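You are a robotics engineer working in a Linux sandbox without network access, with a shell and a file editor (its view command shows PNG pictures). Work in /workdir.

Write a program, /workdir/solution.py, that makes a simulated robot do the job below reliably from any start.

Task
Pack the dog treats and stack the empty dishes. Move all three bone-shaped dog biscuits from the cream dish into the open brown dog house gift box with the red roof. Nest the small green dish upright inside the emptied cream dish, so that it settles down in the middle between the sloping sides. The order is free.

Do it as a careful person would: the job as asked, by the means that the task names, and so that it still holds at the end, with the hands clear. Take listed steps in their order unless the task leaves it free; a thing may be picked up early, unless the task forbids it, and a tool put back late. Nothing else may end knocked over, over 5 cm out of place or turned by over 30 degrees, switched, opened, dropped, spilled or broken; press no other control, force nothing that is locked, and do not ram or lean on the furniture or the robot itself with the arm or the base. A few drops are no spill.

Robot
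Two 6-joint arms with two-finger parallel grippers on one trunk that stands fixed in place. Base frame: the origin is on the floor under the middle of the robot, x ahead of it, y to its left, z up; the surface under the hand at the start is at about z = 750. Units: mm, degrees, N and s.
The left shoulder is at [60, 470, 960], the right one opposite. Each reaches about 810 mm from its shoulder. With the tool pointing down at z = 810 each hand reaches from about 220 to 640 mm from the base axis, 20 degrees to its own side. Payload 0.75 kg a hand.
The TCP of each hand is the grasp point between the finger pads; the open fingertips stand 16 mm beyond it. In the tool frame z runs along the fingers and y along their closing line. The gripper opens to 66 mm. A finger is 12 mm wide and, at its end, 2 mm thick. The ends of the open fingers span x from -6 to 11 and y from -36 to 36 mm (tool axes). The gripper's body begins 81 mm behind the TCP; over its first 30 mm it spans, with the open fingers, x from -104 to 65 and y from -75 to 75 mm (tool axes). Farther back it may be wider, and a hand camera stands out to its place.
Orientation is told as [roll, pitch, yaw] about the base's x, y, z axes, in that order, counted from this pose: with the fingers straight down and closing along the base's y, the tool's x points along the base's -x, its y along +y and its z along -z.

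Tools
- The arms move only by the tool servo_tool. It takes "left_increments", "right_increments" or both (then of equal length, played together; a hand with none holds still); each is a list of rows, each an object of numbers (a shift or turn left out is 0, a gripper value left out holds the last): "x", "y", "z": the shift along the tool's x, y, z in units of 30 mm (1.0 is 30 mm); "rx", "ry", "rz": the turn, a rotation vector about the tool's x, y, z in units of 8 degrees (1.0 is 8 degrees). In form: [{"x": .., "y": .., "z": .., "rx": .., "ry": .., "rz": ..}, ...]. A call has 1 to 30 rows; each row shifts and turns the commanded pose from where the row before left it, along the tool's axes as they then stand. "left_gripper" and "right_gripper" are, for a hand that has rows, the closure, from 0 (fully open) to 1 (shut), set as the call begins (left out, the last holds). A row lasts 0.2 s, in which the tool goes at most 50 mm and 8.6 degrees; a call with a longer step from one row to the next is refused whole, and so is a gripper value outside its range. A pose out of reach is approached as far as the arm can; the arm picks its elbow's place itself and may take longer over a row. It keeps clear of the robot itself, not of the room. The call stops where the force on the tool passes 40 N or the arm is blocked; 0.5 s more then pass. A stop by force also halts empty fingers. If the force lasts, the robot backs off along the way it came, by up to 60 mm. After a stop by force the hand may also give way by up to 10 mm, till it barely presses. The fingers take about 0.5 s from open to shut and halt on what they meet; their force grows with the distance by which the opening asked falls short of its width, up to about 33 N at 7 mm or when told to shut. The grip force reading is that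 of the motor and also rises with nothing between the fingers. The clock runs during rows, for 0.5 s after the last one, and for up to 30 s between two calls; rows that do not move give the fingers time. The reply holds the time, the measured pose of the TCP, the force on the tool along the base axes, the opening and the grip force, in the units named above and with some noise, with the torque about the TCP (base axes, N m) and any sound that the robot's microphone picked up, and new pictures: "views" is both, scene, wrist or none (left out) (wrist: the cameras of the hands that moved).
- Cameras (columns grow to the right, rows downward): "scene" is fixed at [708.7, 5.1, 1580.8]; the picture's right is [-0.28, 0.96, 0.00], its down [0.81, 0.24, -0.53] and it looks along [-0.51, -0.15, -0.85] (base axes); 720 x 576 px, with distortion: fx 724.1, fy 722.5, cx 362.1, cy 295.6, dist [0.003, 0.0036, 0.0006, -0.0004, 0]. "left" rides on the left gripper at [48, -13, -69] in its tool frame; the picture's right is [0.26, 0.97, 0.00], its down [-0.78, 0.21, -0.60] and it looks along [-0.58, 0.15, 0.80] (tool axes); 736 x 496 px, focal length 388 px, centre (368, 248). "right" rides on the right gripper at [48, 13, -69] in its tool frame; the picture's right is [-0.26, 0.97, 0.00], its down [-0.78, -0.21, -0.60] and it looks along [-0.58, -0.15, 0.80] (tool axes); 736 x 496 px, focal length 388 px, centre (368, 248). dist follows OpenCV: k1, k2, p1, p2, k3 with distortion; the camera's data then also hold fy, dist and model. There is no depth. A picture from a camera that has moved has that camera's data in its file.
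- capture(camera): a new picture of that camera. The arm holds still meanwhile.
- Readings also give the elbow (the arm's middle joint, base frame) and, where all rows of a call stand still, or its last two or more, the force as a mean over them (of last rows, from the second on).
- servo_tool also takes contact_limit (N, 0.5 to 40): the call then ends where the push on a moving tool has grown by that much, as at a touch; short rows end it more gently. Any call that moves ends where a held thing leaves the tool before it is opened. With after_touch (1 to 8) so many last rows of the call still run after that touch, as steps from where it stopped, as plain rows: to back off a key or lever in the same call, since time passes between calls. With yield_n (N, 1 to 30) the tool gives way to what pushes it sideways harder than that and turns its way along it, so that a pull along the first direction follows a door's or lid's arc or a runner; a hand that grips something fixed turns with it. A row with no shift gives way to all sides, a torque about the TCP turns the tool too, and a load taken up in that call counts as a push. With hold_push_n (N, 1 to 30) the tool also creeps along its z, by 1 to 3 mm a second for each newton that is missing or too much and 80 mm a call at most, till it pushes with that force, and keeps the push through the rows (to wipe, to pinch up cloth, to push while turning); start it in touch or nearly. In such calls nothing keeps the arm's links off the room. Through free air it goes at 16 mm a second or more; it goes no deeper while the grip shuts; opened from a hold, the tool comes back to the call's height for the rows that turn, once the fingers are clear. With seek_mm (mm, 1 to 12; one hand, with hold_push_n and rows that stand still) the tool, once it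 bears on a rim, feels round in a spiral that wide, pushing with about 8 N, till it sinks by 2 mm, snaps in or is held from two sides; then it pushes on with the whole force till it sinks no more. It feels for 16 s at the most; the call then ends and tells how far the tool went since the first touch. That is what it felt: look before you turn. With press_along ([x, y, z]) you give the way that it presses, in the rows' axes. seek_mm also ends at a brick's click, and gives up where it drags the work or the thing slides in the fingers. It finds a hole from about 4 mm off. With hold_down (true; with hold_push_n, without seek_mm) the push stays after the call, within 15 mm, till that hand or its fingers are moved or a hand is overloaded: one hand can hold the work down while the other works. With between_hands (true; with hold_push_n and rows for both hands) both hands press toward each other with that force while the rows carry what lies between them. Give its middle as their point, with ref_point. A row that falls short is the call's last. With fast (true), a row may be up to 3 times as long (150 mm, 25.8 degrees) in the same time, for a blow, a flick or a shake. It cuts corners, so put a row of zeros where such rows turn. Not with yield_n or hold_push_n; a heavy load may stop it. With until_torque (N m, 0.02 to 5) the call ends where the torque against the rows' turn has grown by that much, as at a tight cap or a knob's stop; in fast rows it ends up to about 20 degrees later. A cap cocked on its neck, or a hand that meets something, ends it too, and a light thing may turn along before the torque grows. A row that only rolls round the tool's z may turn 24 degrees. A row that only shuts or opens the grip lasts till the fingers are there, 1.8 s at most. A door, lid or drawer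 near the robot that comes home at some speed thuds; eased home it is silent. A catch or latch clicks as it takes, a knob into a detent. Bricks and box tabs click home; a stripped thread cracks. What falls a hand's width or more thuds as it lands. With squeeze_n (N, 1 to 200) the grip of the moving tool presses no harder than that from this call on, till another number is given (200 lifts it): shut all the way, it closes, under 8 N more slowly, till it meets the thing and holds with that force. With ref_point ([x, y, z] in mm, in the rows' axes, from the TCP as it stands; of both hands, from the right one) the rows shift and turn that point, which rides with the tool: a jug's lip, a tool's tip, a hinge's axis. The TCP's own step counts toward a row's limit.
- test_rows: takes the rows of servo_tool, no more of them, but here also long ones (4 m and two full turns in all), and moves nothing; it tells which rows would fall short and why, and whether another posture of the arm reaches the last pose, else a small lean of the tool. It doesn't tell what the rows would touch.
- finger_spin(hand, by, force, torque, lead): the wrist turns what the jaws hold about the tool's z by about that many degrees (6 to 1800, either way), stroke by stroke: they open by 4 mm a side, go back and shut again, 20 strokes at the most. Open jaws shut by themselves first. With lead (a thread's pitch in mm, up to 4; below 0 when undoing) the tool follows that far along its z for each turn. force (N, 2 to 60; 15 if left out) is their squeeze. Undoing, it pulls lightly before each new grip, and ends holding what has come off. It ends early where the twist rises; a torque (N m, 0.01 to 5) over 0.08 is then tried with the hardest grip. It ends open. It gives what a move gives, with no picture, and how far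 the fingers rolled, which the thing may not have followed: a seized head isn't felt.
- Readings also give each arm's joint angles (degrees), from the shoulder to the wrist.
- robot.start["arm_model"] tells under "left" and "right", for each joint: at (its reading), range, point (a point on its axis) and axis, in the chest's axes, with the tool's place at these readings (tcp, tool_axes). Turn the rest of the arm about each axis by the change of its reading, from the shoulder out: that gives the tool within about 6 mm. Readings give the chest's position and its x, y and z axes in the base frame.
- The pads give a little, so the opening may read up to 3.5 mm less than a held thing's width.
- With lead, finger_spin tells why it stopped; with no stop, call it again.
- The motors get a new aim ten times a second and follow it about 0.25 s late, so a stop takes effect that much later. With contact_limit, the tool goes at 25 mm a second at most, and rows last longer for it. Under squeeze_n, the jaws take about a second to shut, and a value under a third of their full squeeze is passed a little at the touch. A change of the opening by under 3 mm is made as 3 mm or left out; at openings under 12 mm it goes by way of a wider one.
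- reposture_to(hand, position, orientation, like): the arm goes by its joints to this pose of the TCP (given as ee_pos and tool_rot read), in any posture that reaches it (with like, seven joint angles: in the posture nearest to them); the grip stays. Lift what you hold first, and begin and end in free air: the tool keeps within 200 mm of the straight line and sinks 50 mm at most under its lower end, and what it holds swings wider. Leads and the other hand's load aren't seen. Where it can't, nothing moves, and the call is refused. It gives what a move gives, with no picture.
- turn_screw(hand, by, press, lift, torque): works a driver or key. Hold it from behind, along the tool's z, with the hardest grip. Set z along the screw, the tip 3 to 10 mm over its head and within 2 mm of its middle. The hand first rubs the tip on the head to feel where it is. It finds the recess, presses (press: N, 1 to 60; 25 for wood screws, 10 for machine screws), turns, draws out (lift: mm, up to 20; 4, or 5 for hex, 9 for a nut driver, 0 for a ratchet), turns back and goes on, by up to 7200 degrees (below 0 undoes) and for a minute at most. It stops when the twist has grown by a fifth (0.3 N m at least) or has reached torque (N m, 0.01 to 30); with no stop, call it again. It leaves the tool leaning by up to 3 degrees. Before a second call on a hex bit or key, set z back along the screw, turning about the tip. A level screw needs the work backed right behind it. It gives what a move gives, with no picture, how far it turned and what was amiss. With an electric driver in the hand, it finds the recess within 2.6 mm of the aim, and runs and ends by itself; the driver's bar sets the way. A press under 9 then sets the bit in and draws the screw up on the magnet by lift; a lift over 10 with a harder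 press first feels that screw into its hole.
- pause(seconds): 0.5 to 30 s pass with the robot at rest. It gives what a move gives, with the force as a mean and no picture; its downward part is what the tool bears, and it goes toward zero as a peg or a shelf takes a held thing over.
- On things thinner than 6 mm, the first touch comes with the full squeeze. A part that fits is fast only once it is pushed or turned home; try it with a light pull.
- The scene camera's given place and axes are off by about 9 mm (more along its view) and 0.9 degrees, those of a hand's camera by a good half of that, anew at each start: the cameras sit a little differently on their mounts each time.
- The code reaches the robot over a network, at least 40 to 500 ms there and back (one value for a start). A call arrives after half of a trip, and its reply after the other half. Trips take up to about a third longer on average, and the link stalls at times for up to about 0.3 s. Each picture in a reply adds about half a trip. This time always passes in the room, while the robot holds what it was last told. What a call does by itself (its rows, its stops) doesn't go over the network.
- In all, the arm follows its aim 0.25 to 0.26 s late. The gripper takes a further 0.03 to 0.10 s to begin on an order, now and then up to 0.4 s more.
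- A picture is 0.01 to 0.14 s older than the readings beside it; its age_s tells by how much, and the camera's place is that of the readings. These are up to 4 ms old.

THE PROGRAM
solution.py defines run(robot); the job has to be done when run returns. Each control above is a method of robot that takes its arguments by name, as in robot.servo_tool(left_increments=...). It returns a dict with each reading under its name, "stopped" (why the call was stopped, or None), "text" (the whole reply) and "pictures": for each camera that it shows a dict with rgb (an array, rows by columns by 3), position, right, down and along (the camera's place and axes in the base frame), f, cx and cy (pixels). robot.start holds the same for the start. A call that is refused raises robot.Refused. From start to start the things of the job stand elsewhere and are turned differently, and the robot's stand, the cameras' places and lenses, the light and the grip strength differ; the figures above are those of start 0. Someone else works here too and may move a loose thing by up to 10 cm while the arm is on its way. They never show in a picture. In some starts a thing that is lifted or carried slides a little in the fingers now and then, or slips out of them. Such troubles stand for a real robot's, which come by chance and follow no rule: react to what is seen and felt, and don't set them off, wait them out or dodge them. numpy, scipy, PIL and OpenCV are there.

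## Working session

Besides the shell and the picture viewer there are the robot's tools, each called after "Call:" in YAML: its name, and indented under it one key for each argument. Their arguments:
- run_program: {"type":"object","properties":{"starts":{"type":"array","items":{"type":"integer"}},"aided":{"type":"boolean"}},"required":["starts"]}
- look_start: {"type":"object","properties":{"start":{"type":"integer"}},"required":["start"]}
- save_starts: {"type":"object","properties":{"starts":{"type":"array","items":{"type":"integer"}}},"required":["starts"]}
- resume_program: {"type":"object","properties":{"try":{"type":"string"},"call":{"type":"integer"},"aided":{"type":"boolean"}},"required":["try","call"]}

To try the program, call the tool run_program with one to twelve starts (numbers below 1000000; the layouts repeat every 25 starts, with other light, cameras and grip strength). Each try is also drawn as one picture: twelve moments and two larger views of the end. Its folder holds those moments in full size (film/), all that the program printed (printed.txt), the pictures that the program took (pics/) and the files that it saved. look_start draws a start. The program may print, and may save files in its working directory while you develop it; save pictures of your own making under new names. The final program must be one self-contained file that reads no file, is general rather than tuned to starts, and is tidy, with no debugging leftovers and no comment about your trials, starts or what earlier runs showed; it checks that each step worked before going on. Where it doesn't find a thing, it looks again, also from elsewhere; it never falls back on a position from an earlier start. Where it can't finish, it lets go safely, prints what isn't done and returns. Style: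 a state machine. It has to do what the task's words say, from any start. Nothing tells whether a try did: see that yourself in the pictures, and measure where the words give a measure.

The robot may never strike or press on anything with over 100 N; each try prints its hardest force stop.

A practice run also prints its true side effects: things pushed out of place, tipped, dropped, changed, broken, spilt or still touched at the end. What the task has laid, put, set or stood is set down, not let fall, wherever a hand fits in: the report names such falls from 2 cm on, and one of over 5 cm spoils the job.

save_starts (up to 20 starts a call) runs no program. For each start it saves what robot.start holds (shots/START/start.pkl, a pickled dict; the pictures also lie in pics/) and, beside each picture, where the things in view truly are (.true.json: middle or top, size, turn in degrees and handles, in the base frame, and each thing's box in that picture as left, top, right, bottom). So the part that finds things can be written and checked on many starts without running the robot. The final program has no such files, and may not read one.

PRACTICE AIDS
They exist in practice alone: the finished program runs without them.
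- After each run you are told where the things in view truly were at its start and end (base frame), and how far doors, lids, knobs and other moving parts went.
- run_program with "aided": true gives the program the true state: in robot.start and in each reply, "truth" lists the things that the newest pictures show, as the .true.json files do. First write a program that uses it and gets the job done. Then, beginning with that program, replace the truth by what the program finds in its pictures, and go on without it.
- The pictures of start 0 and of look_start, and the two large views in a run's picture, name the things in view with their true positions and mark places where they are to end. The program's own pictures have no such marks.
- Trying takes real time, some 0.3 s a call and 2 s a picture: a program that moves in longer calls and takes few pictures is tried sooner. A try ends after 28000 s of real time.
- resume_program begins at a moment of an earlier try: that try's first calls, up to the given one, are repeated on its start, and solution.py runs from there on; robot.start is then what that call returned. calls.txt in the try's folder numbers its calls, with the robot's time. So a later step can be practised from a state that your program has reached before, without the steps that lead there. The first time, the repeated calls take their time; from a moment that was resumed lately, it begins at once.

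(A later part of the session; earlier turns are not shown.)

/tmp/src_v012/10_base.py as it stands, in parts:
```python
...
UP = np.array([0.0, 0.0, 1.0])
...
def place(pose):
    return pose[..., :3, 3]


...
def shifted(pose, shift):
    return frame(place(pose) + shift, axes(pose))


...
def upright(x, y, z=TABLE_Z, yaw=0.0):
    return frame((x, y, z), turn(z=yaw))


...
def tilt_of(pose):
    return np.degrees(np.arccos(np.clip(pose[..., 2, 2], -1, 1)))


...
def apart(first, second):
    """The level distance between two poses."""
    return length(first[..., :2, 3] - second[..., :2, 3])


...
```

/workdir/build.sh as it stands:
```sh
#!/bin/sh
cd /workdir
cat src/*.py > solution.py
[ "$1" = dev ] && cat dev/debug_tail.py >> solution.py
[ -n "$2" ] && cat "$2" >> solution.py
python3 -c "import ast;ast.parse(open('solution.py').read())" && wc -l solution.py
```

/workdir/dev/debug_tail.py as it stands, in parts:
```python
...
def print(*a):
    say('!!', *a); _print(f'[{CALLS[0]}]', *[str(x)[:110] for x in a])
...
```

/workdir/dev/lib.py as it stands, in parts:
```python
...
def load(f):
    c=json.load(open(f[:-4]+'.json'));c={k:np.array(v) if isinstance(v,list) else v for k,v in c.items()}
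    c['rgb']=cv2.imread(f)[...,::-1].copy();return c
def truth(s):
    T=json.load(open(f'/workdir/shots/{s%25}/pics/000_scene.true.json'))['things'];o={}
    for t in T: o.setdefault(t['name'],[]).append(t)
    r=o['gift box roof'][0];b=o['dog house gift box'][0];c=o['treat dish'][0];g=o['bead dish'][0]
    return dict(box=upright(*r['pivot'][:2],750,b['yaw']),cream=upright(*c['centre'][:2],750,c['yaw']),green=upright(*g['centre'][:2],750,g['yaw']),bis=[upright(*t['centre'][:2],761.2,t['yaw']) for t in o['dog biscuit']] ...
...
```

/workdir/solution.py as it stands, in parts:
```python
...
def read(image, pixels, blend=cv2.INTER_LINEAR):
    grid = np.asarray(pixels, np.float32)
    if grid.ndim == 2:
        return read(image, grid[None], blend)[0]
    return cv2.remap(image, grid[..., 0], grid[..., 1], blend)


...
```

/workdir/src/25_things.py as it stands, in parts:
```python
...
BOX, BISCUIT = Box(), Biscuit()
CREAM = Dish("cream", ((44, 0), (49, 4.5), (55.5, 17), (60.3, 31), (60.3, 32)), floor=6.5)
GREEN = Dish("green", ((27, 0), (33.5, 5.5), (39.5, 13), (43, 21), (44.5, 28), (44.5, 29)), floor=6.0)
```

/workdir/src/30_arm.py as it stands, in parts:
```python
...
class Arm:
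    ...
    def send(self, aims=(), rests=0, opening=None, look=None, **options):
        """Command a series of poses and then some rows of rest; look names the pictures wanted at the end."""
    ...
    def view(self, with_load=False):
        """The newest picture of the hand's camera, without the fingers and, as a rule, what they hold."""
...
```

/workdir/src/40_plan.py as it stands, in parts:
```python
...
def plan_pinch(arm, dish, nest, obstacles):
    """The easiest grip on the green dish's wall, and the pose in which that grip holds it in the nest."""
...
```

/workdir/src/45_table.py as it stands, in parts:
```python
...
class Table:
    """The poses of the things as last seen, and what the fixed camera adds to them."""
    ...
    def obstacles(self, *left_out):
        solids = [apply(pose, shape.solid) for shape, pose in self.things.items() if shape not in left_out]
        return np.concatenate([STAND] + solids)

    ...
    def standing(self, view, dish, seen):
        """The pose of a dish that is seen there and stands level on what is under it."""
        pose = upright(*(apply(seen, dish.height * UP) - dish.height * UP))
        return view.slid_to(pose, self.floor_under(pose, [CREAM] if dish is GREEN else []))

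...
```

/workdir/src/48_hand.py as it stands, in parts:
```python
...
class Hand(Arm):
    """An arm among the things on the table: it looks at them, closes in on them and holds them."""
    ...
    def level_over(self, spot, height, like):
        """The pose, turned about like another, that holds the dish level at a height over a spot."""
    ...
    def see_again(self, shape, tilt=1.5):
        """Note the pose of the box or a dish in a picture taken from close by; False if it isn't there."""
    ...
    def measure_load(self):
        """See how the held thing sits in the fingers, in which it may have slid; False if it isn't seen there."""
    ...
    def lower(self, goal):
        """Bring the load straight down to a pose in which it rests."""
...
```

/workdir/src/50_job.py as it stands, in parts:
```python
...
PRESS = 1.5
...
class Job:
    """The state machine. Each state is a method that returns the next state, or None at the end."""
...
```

```bash
cd /workdir && cat > /tmp/e.py <<'EOF'
from dev.ed import sub
sub(50, '''        """Lower the green dish into the middle, and mend its place before the fingers let go of it."""
        hand = self.hand
        hand.way_out = hand.pose
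        for _ in range(3):
            hand.lower(hand.level_over(self.things[CREAM], CREAM.floor - PRESS, hand.pose))
            hand.send(look="wrist")
            if not (hand.measure_load() and hand.see_again(CREAM, 0.5)):
                break
            self.things[CREAM] = self.table.standing(hand.view(), CREAM, self.things[CREAM])
            if apart(hand.pose @ hand.load.pose, self.things[CREAM]) < 3:
                break
''', '''        """Lower the green dish into the middle, once more if the arm comes to rest beside it, and let go."""
        hand, cream = self.hand, self.things[CREAM]
        hand.way_out = hand.pose
        for _ in range(3):
            hand.lower(hand.level_over(cream, CREAM.floor - PRESS, hand.pose))
            if apart(hand.pose @ hand.load.pose, cream) < 2.5:
                break
''')
EOF
python3 - < /tmp/e.py
cat > dev/offset.py <<'EOF'

# ---- test only: the first two set-downs are aimed off centre
_set_dish = Job.set_dish; SETS = [0]
def set_dish(self):
    SETS[0] += 1
    if SETS[0] <= 2:
        rnd = np.random.default_rng(int(abs(self.robot.start['left_ee_pos'][0]) * 10) + SETS[0])
        a = rnd.uniform(0, 6.283); r = rnd.uniform(6.5, 11)
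        self.things[CREAM] = shifted(self.things[CREAM], (r * np.cos(a), r * np.sin(a), 0))
    return _set_dish(self)
Job.set_dish = set_dish
_no = Hand.nest_offset
def no(s):
    r = _no(s); k = s.robot.last
    if r < 50: print('offset %.1f true' % r, (np.array(k['bead dish'][0][:2]) - k['treat dis'][0][:2]).tolist(), s.hand)
    return r
Hand.nest_offset = no
EOF
./build.sh dev dev/offset.py
cat > dev/t_lean.py <<'EOF'
from dev.lib import *
class R: start=pickle.load(open('shots/0/start.pkl','rb'))
T=Table(R);H=[Hand(R,h,T) for h in ('right','left')]
for run in sorted(glob.glob('runs/021*')+glob.glob('runs/015*')):
    try: LG=[l for l in pickle.load(open(run+'/log.pkl','rb')) if l['kind']=='fit' and not l['scene'] and l['support']>.75]
    except: continue
    c=None;done=set()
    for l in LG:
        if l['name']=='CREAM' and l['shown']>.8: c=upright(*place(l['pose'])[:2])
        if l['name']=='GREEN' and c is not None and l['spread'][3]==10 and 10<apart(l['pose'],c)<100:
            key=round(apart(l['pose'],c)/8)
            if key in done: continue
            done.add(key)
            T.things.update({BOX:truth(int(run.split('start')[1]))['box'],CREAM:c,GREEN:l['pose']})
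            print(run[5:],l['call'],'off %.0f tilt %.0f'%(apart(l['pose'],c),tilt_of(l['pose'])),[round(plan_pinch(h,l['pose'],shifted(c,6.5*UP),T.obstacles(GREEN))[0].cost) for h in H])
EOF
python3 -m dev.t_lean
```

```text
1781 solution.py
015_start32 61 off 16 tilt 1 [12, 16]
021_start404 64 off 85 tilt 17 [25, 27]
021_start404 74 off 78 tilt 42 [15, 555]
021_start404 78 off 70 tilt 43 [15, 566]
021_start406 64 off 74 tilt 40 [21, 320]
```

Call:
run_program:
  starts: [523,500,509,512,503,521,511]
  aided: true

```text
start 523: the program ran to its end; ended at 211 s after 76 calls; force stops 0; side effects: none; picture: runs/025_start523/film.png
truly, at the start (base frame, mm): dog biscuit middle [328.0, 4.0, 761.0], turned -87.0 degrees; dog house gift box middle [498.0, 99.0, 794.0], turned 155.0 degrees; dog biscuit middle [350.0, 0.0, 761.0], turned -94.0 degrees; dog biscuit middle [372.0, -4.0, 761.0], turned -88.0 degrees; bead dish middle [383.0, -257.0, 765.0], turned -171.0 degrees; treat dish middle [350.0, 0.0, 766.0], turned -90.0 degrees; gift box roof middle [489.0, 79.0, 850.0], turned to 200.0 degrees (shut 0.0, open 200.0); stamping platform lid middle [545.0, 240.0, 764.0], turned to -0.3 degrees (shut 0.0, open 180.0); stamping platform middle [549.0, 240.0, 759.0], turned -90.0 degrees
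truly, at the end (base frame, mm): dog house gift box middle [497.0, 98.0, 794.0], turned 155.0 degrees; dog biscuit middle [509.0, 116.0, 773.0], turned -28.0 degrees; bead dish middle [357.0, -16.0, 772.0], turned -114.0 degrees; treat dish middle [353.0, -15.0, 766.0], turned -90.0 degrees; cream card middle [490.0, 430.0, 750.0], its own corners [[450.0, 480.0, 750.0], [457.0, 375.0, 750.0], [531.0, 380.0, 750.0], [523.0, 485.0, 750.0]], 100% lying open; kraft card middle [500.0, 560.0, 750.0], its own corners [[468.0, 615.0, 750.0], [459.0, 511.0, 750.0], [532.0, 504.0, 750.0], [542.0, 609.0, 750.0]], 100% lying open; stamp scrubbing pad middle [520.0, -610.0, 757.0], turned -90.0 degrees; small acrylic block middle [586.0, -320.0, 762.0], turned -85.0 degrees; stamping platform lid middle [545.0, 240.0, 764.0], turned to -0.3 degrees (shut 0.0, open 180.0); stamping platform middle [549.0, 240.0, 759.0], turned -90.0 degrees; woof word stamp middle [565.0, 235.0, 760.0], turned 90.0 degrees; blue card blank middle [650.0, 510.0, 750.0], its own corners [[573.0, 612.0, 750.0], [580.0, 402.0, 750.0], [728.0, 407.0, 750.0], [720.0, 617.0, 750.0]], 100% lying open
truly, parts that move: gift box roof turns from 0 (shut) to 200 (open) degrees: 200 at the start, 200 to 200 on the way, 200 at the end; stamping platform lid turns from 0 (shut) to 180 (open) degrees: -0.3 at the start, -0.3 to -0.3 on the way, -0.3 at the end
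[59] offset 11.1 true [0.0, -11.0] right
[74] offset 4.3 true [4.0, -1.0] right
[76] Done: the biscuits are in the box and the green dish is nested in the cream dish.
calls 76 real s 278 cpu s 22

start 500: the program ran to its end; ended at 254 s after 86 calls; force stops 0; side effects: none; picture: runs/025_start500/film.png
truly, at the start (base frame, mm): dog biscuit middle [278.0, 4.0, 761.0], turned -87.0 degrees; dog house gift box middle [491.0, -55.0, 794.0], turned 12.0 degrees; dog biscuit middle [300.0, 0.0, 761.0], turned -94.0 degrees; dog biscuit middle [322.0, -4.0, 761.0], turned -88.0 degrees; bead dish middle [321.0, -293.0, 765.0], turned -139.0 degrees; treat dish middle [300.0, 0.0, 766.0], turned -90.0 degrees; gift box roof middle [487.0, -34.0, 850.0], turned to 200.0 degrees (shut 0.0, open 200.0); small acrylic block middle [536.0, -320.0, 762.0], turned -85.0 degrees; white card scrap middle [533.0, -189.0, 750.0], its own corners [[491.0, -135.0, 750.0], [491.0, -243.0, 750.0], [575.0, -244.0, 750.0], [575.0, -136.0, 750.0]], 100% lying open; stamping platform lid middle [495.0, 240.0, 764.0], turned to -0.3 degrees (shut 0.0, open 180.0); stamping platform middle [499.0, 240.0, 759.0], turned -90.0 degrees; woof word stamp middle [515.0, 235.0, 760.0], turned 90.0 degrees; dog stamp middle [622.0, -301.0, 769.0], turned -90.0 degrees; large acrylic block middle [623.0, -303.0, 758.0], turned 90.0 degrees; black ink pad middle [630.0, -403.0, 760.0], turned -109.0 degrees; black ink pad lid middle [630.0, -403.0, 755.0], turned -109.0 degrees
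truly, at the end (base frame, mm): dog biscuit middle [497.0, -68.0, 764.0], turned -166.0 degrees; dog house gift box middle [491.0, -55.0, 794.0], turned 12.0 degrees; dog biscuit middle [498.0, -70.0, 773.0], turned -166.0 degrees; bead dish middle [295.0, 10.0, 772.0], turned 150.0 degrees; treat dish middle [297.0, 11.0, 766.0], turned -89.0 degrees; cream card middle [440.0, 430.0, 750.0], its own corners [[399.0, 480.0, 750.0], [407.0, 375.0, 750.0], [481.0, 380.0, 750.0], [473.0, 485.0, 750.0]], 100% lying open; kraft card middle [450.0, 560.0, 750.0], its own corners [[418.0, 616.0, 750.0], [409.0, 511.0, 750.0], [482.0, 504.0, 750.0], [491.0, 609.0, 750.0]], 100% lying open; stamp scrubbing pad middle [470.0, -610.0, 757.0], turned -90.0 degrees; small acrylic block middle [536.0, -320.0, 762.0], turned -85.0 degrees; stamping platform lid middle [495.0, 240.0, 764.0], turned to -0.3 degrees (shut 0.0, open 180.0); stamping platform middle [499.0, 240.0, 759.0], turned -90.0 degrees; woof word stamp middle [515.0, 235.0, 760.0], turned 90.0 degrees; blue card blank middle [600.0, 510.0, 750.0], its own corners [[522.0, 612.0, 750.0], [530.0, 402.0, 750.0], [678.0, 408.0, 750.0], [670.0, 618.0, 750.0]], 100% lying open; black ink pad middle [630.0, -403.0, 760.0], turned -109.0 degrees; dog stamp middle [622.0, -301.0, 769.0], turned -90.0 degrees; stamp case lid middle [619.0, -615.0, 766.0], turned to -0.0 degrees (shut 0.0, open 178.0)
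truly, parts that move: gift box roof turns from 0 (shut) to 200 (open) degrees: 200 at the start, 200 to 200 on the way, 200 at the end; stamping platform lid turns from 0 (shut) to 180 (open) degrees: -0.3 at the start, -0.3 to -0.3 on the way, -0.3 at the end; stamp case lid turns from 0 (shut) to 178 (open) degrees: -0 at the start, -0 to -0 on the way, -0 at the end
[58] offset 10.1 true [-10.0, 5.0] right
[71] offset 10.5 true [9.0, 4.0] right
[84] offset 0.4 true [-2.0, -1.0] right
[86] Done: the biscuits are in the box and the green dish is nested in the cream dish.
calls 86 real s 323 cpu s 21

start 509: the program ran to its end; ended at 205 s after 69 calls; force stops 0; side effects: none; picture: runs/025_start509/film.png
truly, at the start (base frame, mm): dog biscuit middle [278.0, 54.0, 761.0], turned -87.0 degrees; dog house gift box middle [628.0, 89.0, 794.0], turned -1.0 degrees; dog biscuit middle [300.0, 50.0, 761.0], turned -94.0 degrees; dog biscuit middle [322.0, 46.0, 761.0], turned -88.0 degrees; bead dish middle [280.0, -221.0, 765.0], turned -36.0 degrees; treat dish middle [300.0, 50.0, 766.0], turned -90.0 degrees; stamping platform lid middle [495.0, 290.0, 764.0], turned to -0.3 degrees (shut 0.0, open 180.0); stamping platform middle [499.0, 290.0, 759.0], turned -90.0 degrees; woof word stamp middle [515.0, 285.0, 760.0], turned 90.0 degrees; gift box roof middle [628.0, 111.0, 850.0], turned to 200.0 degrees (shut 0.0, open 200.0); cream card middle [440.0, 480.0, 750.0], its own corners [[400.0, 530.0, 750.0], [407.0, 425.0, 750.0], [481.0, 430.0, 750.0], [473.0, 535.0, 750.0]], 100% lying open; kraft card offcut middle [675.0, 210.0, 750.0], its own corners [[681.0, 250.0, 750.0], [638.0, 195.0, 750.0], [669.0, 170.0, 750.0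], [712.0, 225.0, 750.0]], 100% lying open; white card scrap middle [533.0, -140.0, 750.0], its own corners [[491.0, -85.0, 750.0], [491.0, -193.0, 750.0], [575.0, -194.0, 750.0], [575.0, -86.0, 750.0]], 100% lying open
truly, at the end (base frame, mm): dog house gift box middle [628.0, 89.0, 794.0], turned -1.0 degrees; dog biscuit middle [619.0, 65.0, 769.0], turned -7.0 degrees; bead dish middle [309.0, 48.0, 772.0], turned -47.0 degrees; treat dish middle [308.0, 50.0, 766.0], turned -94.0 degrees; cream card middle [440.0, 480.0, 750.0], its own corners [[400.0, 530.0, 750.0], [407.0, 425.0, 750.0], [481.0, 430.0, 750.0], [473.0, 535.0, 750.0]], 100% lying open; stamp scrubbing pad middle [470.0, -560.0, 757.0], turned -90.0 degrees; kraft card middle [450.0, 610.0, 750.0], its own corners [[418.0, 665.0, 750.0], [409.0, 561.0, 750.0], [482.0, 554.0, 750.0], [492.0, 659.0, 750.0]], 100% lying open; stamping platform lid middle [495.0, 290.0, 764.0], turned to -0.3 degrees (shut 0.0, open 180.0); stamping platform middle [499.0, 290.0, 759.0], turned -90.0 degrees; woof word stamp middle [515.0, 285.0, 760.0], turned 90.0 degrees; small acrylic block middle [536.0, -270.0, 762.0], turned -85.0 degrees; bowl stamp middle [594.0, -565.0, 756.0], turned -90.0 degrees; stamp case lid middle [619.0, -565.0, 766.0], turned to -0.0 degrees (shut 0.0, open 178.0); blue card blank middle [600.0, 560.0, 750.0], its own corners [[523.0, 662.0, 750.0], [530.0, 452.0, 750.0], [678.0, 458.0, 750.0], [670.0, 667.0, 750.0]], 100% lying open; black ink pad middle [629.0, -354.0, 760.0], turned -109.0 degrees; stamp case middle [617.0, -565.0, 754.0], turned -90.0 degrees
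truly, parts that move: stamping platform lid turns from 0 (shut) to 180 (open) degrees: -0.3 at the start, -0.3 to -0.3 on the way, -0.3 at the end; gift box roof turns from 0 (shut) to 200 (open) degrees: 200 at the start, 200 to 200 on the way, 200 at the end; stamp case lid turns from 0 (shut) to 178 (open) degrees: -0 at the start, -0 to -0 on the way, -0 at the end
[66] offset 1.3 true [1.0, -2.0] right
[69] Done: the biscuits are in the box and the green dish is nested in the cream dish.
calls 69 real s 270 cpu s 19

start 512: the program ran to its end; ended at 179 s after 72 calls; force stops 0; side effects: none; picture: runs/025_start512/film.png
truly, at the start (base frame, mm): dog biscuit middle [278.0, -46.0, 761.0], turned -87.0 degrees; dog house gift box middle [430.0, -22.0, 794.0], turned -48.0 degrees; dog biscuit middle [300.0, -50.0, 761.0], turned -94.0 degrees; dog biscuit middle [322.0, -54.0, 761.0], turned -88.0 degrees; bead dish middle [322.0, -188.0, 765.0], turned -12.0 degrees; treat dish middle [300.0, -50.0, 766.0], turned -90.0 degrees; gift box roof middle [445.0, -7.0, 850.0], turned to 200.0 degrees (shut 0.0, open 200.0); stamping platform lid middle [495.0, 190.0, 764.0], turned to -0.3 degrees (shut 0.0, open 180.0); stamping platform middle [499.0, 190.0, 759.0], turned -90.0 degrees; woof word stamp middle [515.0, 185.0, 760.0], turned 90.0 degrees; kraft card offcut middle [675.0, 110.0, 750.0], its own corners [[681.0, 150.0, 750.0], [638.0, 95.0, 750.0], [669.0, 70.0, 750.0], [712.0, 125.0, 750.0]], 100% lying open; white card scrap middle [533.0, -240.0, 750.0], its own corners [[491.0, -185.0, 750.0], [491.0, -293.0, 750.0], [575.0, -294.0, 750.0], [575.0, -186.0, 750.0]], 100% lying open; cream card middle [440.0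, 380.0, 750.0], its own corners [[400.0, 430.0, 750.0], [407.0, 325.0, 750.0], [481.0, 330.0, 750.0], [473.0, 435.0, 750.0]], 100% lying open
truly, at the end (base frame, mm): dog house gift box middle [430.0, -22.0, 794.0], turned -48.0 degrees; dog biscuit middle [422.0, -35.0, 764.0], turned -37.0 degrees; dog biscuit middle [414.0, -33.0, 773.0], turned 132.0 degrees; bead dish middle [300.0, -38.0, 772.0], turned -40.0 degrees; treat dish middle [301.0, -43.0, 766.0], turned -91.0 degrees; kraft card middle [450.0, 510.0, 750.0], its own corners [[418.0, 565.0, 750.0], [409.0, 461.0, 750.0], [482.0, 454.0, 750.0], [492.0, 559.0, 750.0]], 100% lying open; cream card middle [440.0, 380.0, 750.0], its own corners [[400.0, 430.0, 750.0], [407.0, 325.0, 750.0], [481.0, 330.0, 750.0], [473.0, 435.0, 750.0]], 100% lying open; small acrylic block middle [536.0, -370.0, 762.0], turned -85.0 degrees; stamp scrubbing pad middle [470.0, -660.0, 757.0], turned -90.0 degrees; blue card blank middle [600.0, 460.0, 750.0], its own corners [[522.0, 562.0, 750.0], [530.0, 352.0, 750.0], [678.0, 358.0, 750.0], [670.0, 567.0, 750.0]], 100% lying open; black ink pad middle [629.0, -454.0, 760.0], turned -109.0 degrees; black ink pad lid middle [629.0, -454.0, 755.0], turned -109.0 degrees; white card scrap middle [533.0, -240.0, 750.0], its own corners [[491.0, -185.0, 750.0], [491.0, -293.0, 750.0], [575.0, -294.0, 750.0], [575.0, -186.0, 750.0]], 100% lying open; stamping platform lid middle [495.0, 190.0, 764.0], turned to -0.3 degrees (shut 0.0, open 180.0); stamping platform middle [499.0, 190.0, 759.0], turned -90.0 degrees; woof word stamp middle [515.0, 185.0, 760.0], turned 90.0 degrees
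truly, parts that move: gift box roof turns from 0 (shut) to 200 (open) degrees: 200 at the start, 200 to 200 on the way, 200 at the end; stamping platform lid turns from 0 (shut) to 180 (open) degrees: -0.3 at the start, -0.3 to -0.3 on the way, -0.3 at the end
[56] offset 7.5 true [-8.0, -1.0] right
[70] offset 4.3 true [-1.0, 5.0] right
[72] Done: the biscuits are in the box and the green dish is nested in the cream dish.
calls 72 real s 241 cpu s 19

start 503: the program ran to its end; ended at 281 s after 98 calls; force stops 0; side effects: none; picture: runs/025_start503/film.png
truly, at the start (base frame, mm): dog biscuit middle [378.0, 4.0, 761.0], turned -87.0 degrees; dog house gift box middle [568.0, 10.0, 794.0], turned -15.0 degrees; dog biscuit middle [400.0, 0.0, 761.0], turned -94.0 degrees; dog biscuit middle [422.0, -4.0, 761.0], turned -88.0 degrees; bead dish middle [395.0, -257.0, 765.0], turned 100.0 degrees; treat dish middle [400.0, 0.0, 766.0], turned -90.0 degrees; gift box roof middle [573.0, 31.0, 850.0], turned to 200.0 degrees (shut 0.0, open 200.0); white card scrap middle [633.0, -190.0, 750.0], its own corners [[591.0, -135.0, 750.0], [591.0, -243.0, 750.0], [675.0, -244.0, 750.0], [675.0, -136.0, 750.0]], 100% lying open; stamping platform lid middle [595.0, 240.0, 764.0], turned to -0.3 degrees (shut 0.0, open 180.0); small acrylic block middle [636.0, -320.0, 762.0], turned -85.0 degrees; stamping platform middle [599.0, 240.0, 759.0], turned -90.0 degrees; woof word stamp middle [615.0, 235.0, 760.0], turned 90.0 degrees; dog stamp middle [722.0, -302.0, 769.0], turned -90.0 degrees
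truly, at the end (base frame, mm): dog house gift box middle [567.0, 9.0, 794.0], turned -14.0 degrees; dog biscuit middle [564.0, -2.0, 764.0], turned 179.0 degrees; bead dish middle [404.0, 7.0, 772.0], turned -165.0 degrees; treat dish middle [402.0, 8.0, 766.0], turned -92.0 degrees; cream card middle [540.0, 430.0, 750.0], its own corners [[500.0, 480.0, 750.0], [507.0, 375.0, 750.0], [581.0, 380.0, 750.0], [573.0, 485.0, 750.0]], 100% lying open; kraft card middle [550.0, 560.0, 750.0], its own corners [[518.0, 615.0, 750.0], [509.0, 511.0, 750.0], [582.0, 504.0, 750.0], [592.0, 609.0, 750.0]], 100% lying open; stamp scrubbing pad middle [570.0, -610.0, 757.0], turned -90.0 degrees; stamping platform lid middle [595.0, 240.0, 764.0], turned to -0.3 degrees (shut 0.0, open 180.0); small acrylic block middle [636.0, -320.0, 762.0], turned -85.0 degrees
truly, parts that move: gift box roof turns from 0 (shut) to 200 (open) degrees: 200 at the start, 200 to 200 on the way, 200 at the end; stamping platform lid turns from 0 (shut) to 180 (open) degrees: -0.3 at the start, -0.3 to -0.3 on the way, -0.3 at the end
[24] Setback: the biscuit has slid in the fingers
[63] offset 12.1 true [11.0, -2.0] right
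[77] offset 9.8 true [-4.0, -11.0] right
[96] offset 2.8 true [2.0, -1.0] left
[98] Done: the biscuits are in the box and the green dish is nested in the cream dish.
calls 98 real s 362 cpu s 26

start 521: the program ran to its end; ended at 254 s after 92 calls; force stops 0; side effects: none; picture: runs/025_start521/film.png
truly, at the start (base frame, mm): dog biscuit middle [278.0, 54.0, 761.0], turned -87.0 degrees; dog house gift box middle [507.0, 86.0, 794.0], turned -36.0 degrees; dog biscuit middle [300.0, 50.0, 761.0], turned -94.0 degrees; dog biscuit middle [322.0, 46.0, 761.0], turned -88.0 degrees; bead dish middle [285.0, -95.0, 765.0], turned -108.0 degrees; treat dish middle [300.0, 50.0, 766.0], turned -90.0 degrees; gift box roof middle [520.0, 103.0, 850.0], turned to 200.0 degrees (shut 0.0, open 200.0); white card scrap middle [533.0, -140.0, 750.0], its own corners [[491.0, -85.0, 750.0], [491.0, -193.0, 750.0], [575.0, -194.0, 750.0], [575.0, -86.0, 750.0]], 100% lying open; small acrylic block middle [536.0, -270.0, 762.0], turned -85.0 degrees; stamping platform lid middle [495.0, 290.0, 764.0], turned to -0.3 degrees (shut 0.0, open 180.0); dog stamp middle [622.0, -252.0, 769.0], turned -90.0 degrees; stamping platform middle [499.0, 290.0, 759.0], turned -90.0 degrees; woof word stamp middle [515.0, 285.0, 760.0], turned 90.0 degrees; large acrylic block middle [623.0, -253.0, 758.0], turned 90.0 degrees
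truly, at the end (base frame, mm): dog house gift box middle [507.0, 86.0, 794.0], turned -36.0 degrees; dog biscuit middle [502.0, 66.0, 773.0], turned -36.0 degrees; dog biscuit middle [503.0, 67.0, 764.0], turned -36.0 degrees; bead dish middle [304.0, 36.0, 772.0], turned -86.0 degrees; treat dish middle [304.0, 39.0, 766.0], turned -95.0 degrees; cream card middle [440.0, 480.0, 750.0], its own corners [[400.0, 530.0, 750.0], [407.0, 425.0, 750.0], [481.0, 430.0, 750.0], [473.0, 535.0, 750.0]], 100% lying open; stamp scrubbing pad middle [470.0, -560.0, 757.0], turned -90.0 degrees; kraft card middle [450.0, 610.0, 750.0], its own corners [[418.0, 665.0, 750.0], [409.0, 561.0, 750.0], [482.0, 554.0, 750.0], [492.0, 659.0, 750.0]], 100% lying open; stamping platform lid middle [495.0, 290.0, 764.0], turned to -0.3 degrees (shut 0.0, open 180.0); stamping platform middle [499.0, 290.0, 759.0], turned -90.0 degrees; woof word stamp middle [515.0, 285.0, 760.0], turned 90.0 degrees; small acrylic block middle [536.0, -270.0, 762.0], turned -85.0 degrees; bowl stamp middle [594.0, -565.0, 756.0], turned -90.0 degrees; stamp case lid middle [619.0, -565.0, 766.0], turned to -0.0 degrees (shut 0.0, open 178.0); blue card blank middle [600.0, 560.0, 750.0], its own corners [[523.0, 662.0, 750.0], [530.0, 452.0, 750.0], [678.0, 458.0, 750.0], [670.0, 667.0, 750.0]], 100% lying open; stamp case middle [617.0, -565.0, 754.0], turned -90.0 degrees
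truly, parts that move: gift box roof turns from 0 (shut) to 200 (open) degrees: 200 at the start, 200 to 200 on the way, 200 at the end; stamping platform lid turns from 0 (shut) to 180 (open) degrees: -0.3 at the start, -0.3 to -0.3 on the way, -0.3 at the end; stamp case lid turns from 0 (shut) to 178 (open) degrees: -0 at the start, -0 to -0 on the way, -0 at the end
[58] offset 8.0 true [-4.0, -9.0] right
[72] offset 9.6 true [5.0, 6.0] left
[90] offset 1.1 true [0.0, -3.0] right
[92] Done: the biscuits are in the box and the green dish is nested in the cream dish.
calls 92 real s 328 cpu s 22

start 511: the program ran to its end; ended at 215 s after 84 calls; force stops 0; side effects: none; picture: runs/025_start511/film.png
truly, at the start (base frame, mm): dog biscuit middle [278.0, 54.0, 761.0], turned -87.0 degrees; dog house gift box middle [435.0, -25.0, 794.0], turned -142.0 degrees; dog biscuit middle [300.0, 50.0, 761.0], turned -94.0 degrees; dog biscuit middle [322.0, 46.0, 761.0], turned -88.0 degrees; bead dish middle [243.0, -220.0, 765.0], turned 127.0 degrees; treat dish middle [300.0, 50.0, 766.0], turned -90.0 degrees; gift box roof middle [448.0, -42.0, 850.0], turned to 200.0 degrees (shut 0.0, open 200.0); white card scrap middle [533.0, -139.0, 750.0], its own corners [[491.0, -85.0, 750.0], [491.0, -193.0, 750.0], [575.0, -194.0, 750.0], [575.0, -86.0, 750.0]], 100% lying open; small acrylic block middle [536.0, -270.0, 762.0], turned -85.0 degrees; dog stamp middle [622.0, -251.0, 769.0], turned -90.0 degrees; stamping platform lid middle [495.0, 290.0, 764.0], turned to -0.3 degrees (shut 0.0, open 180.0); large acrylic block middle [623.0, -253.0, 758.0], turned 90.0 degrees; stamping platform middle [499.0, 290.0, 759.0], turned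 -90.0 degrees; woof word stamp middle [515.0, 285.0, 760.0], turned 90.0 degrees; black ink pad middle [630.0, -353.0, 760.0], turned -109.0 degrees
truly, at the end (base frame, mm): dog house gift box middle [435.0, -25.0, 794.0], turned -142.0 degrees; dog biscuit middle [423.0, -9.0, 773.0], turned -134.0 degrees; bead dish middle [295.0, 51.0, 772.0], turned 58.0 degrees; treat dish middle [298.0, 47.0, 766.0], turned -91.0 degrees; cream card middle [440.0, 480.0, 750.0], its own corners [[399.0, 530.0, 750.0], [407.0, 425.0, 750.0], [481.0, 430.0, 750.0], [473.0, 535.0, 750.0]], 100% lying open; stamp scrubbing pad middle [470.0, -560.0, 757.0], turned -90.0 degrees; stamping platform lid middle [495.0, 290.0, 764.0], turned to -0.3 degrees (shut 0.0, open 180.0); stamping platform middle [499.0, 290.0, 759.0], turned -90.0 degrees; woof word stamp middle [515.0, 285.0, 760.0], turned 90.0 degrees; small acrylic block middle [536.0, -270.0, 762.0], turned -85.0 degrees; stamp case lid middle [619.0, -565.0, 766.0], turned to -0.0 degrees (shut 0.0, open 178.0); black ink pad middle [630.0, -353.0, 760.0], turned -109.0 degrees; stamp case middle [617.0, -565.0, 754.0], turned -90.0 degrees; black ink pad lid middle [630.0, -353.0, 755.0], turned -109.0 degrees; bone stamp middle [640.0, -523.0, 756.0], turned -90.0 degrees
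truly, parts that move: gift box roof turns from 0 (shut) to 200 (open) degrees: 200 at the start, 200 to 200 on the way, 200 at the end; stamping platform lid turns from 0 (shut) to 180 (open) degrees: -0.3 at the start, -0.3 to -0.3 on the way, -0.3 at the end; stamp case lid turns from 0 (shut) to 178 (open) degrees: -0 at the start, -0 to -0 on the way, -0 at the end
[44] Setback: the green dish is no longer where it was
[64] offset 8.4 true [8.0, 3.0] right
[82] offset 4.7 true [-3.0, 4.0] right
[84] Done: the biscuits are in the box and the green dish is nested in the cream dish.
calls 84 real s 289 cpu s 22
```

```bash
cd /workdir && ./build.sh && awk 'length>120' solution.py | wc -l && grep -nE "truth|pickle|open\(|say\(|test only" solution.py; python3 - <<'EOF'
import ast,re
s=open('solution.py').read();t=ast.parse(s)
names=set()
for n in ast.walk(t):
    if isinstance(n,(ast.FunctionDef,ast.ClassDef)): names.add(n.name)
    if isinstance(n,ast.Name) and isinstance(n.ctx,ast.Store) and n.id.isupper(): names.add(n.id)
    if isinstance(n,ast.Attribute) and isinstance(n.ctx,ast.Store): names.add(n.attr)
print('unused:',[n for n in names if len(re.findall(r'\b'+n+r'\b',s))<2])
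EOF
cp solution.py dev/final_v3.py; sed -n '/# -- the dishes/,/def check_dish_grip/p' solution.py
```

```text
1669 solution.py
0
unused: []
    # -- the dishes

    def plan_nesting(self, hand):
        nest = upright(*place(self.things[CREAM])[:2], TABLE_Z + CREAM.floor)
        return plan_pinch(hand, self.things[GREEN], nest, self.table.obstacles(GREEN))

    def ready_for_nesting(self, most=np.inf):
        """Take the hand with the easiest grip on the green dish, counting no cost above most; gives its plan."""
        plans = {hand: self.plan_nesting(hand) for hand in self.hands}
        hand = self.use_easiest({hand: min(pinch.cost, most) for hand, (pinch, _) in plans.items()})
        if not hand.levelled and BOX in self.things:
            hand.inspect(BOX)
        return plans[hand]

    def may_reseat(self):
        """Whether the green dish, which is in the cream dish, is worth another try and leaves room for a finger."""
        return self.dish_tries < 3 and any(self.plan_nesting(hand)[0].cost < EASY_GRIP for hand in self.hands)

    def check_dishes(self):
        """See whether the green dish sits in the middle of the cream dish, or else whether that is empty."""
        _, nest_pose = self.ready_for_nesting(EASY_GRIP)
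        hand = self.hand
        cream = hand.inspect(CREAM, nest_pose)
        offset = hand.nest_offset()
        if offset < CENTRED or offset < SEATED and not self.may_reseat():
            self.nested = {dish: self.things[dish] for dish in (GREEN, CREAM)}
            return self.survey
        return self.choose if self.table.update_biscuits(hand.view(), cream, 45) else self.reach_dish

    def reach_dish(self):
        pinch, _ = self.ready_for_nesting()
        hand, self.dish_tries = self.hand, self.dish_tries + 1
        green = hand.inspect(GREEN, pinch.pose)
        hand.plan, self.nest_pose = self.plan_nesting(hand)
        if hand.plan.cost > TOO_COSTLY:
            raise Setback("there is no safe grip on the green dish")
        tilt = 5.0 if self.table.may_lean(GREEN, green) else 1.5
        self.target = hand.close_in(green, lambda _: hand.relocate(GREEN, tilt), 45)
        return self.take_dish

    def take_dish(self):
        hand = self.hand
        hand.arrive()
        hand.grip(GREEN, self.target, FULL_SQUEEZE)
        if hand.opening > ONE_WALL:
            hand.let_go(hand.plan.opening)
            raise Setback("the fingers have caught more than the green dish's wall")
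        if not self.table.may_lean(GREEN, self.target):
            hand.rise += self.table.floor_under(self.target, [CREAM]) - place(self.target)[2]
        hand.way_out = hand.at_height(hand.pose, max(CARRY_HEIGHT, lowest(hand.pose, hand.load) + 8))
        hand.withdraw(look="wrist")
        self.check_dish_grip()
        return self.carry_dish

    def check_dish_grip(self):
```

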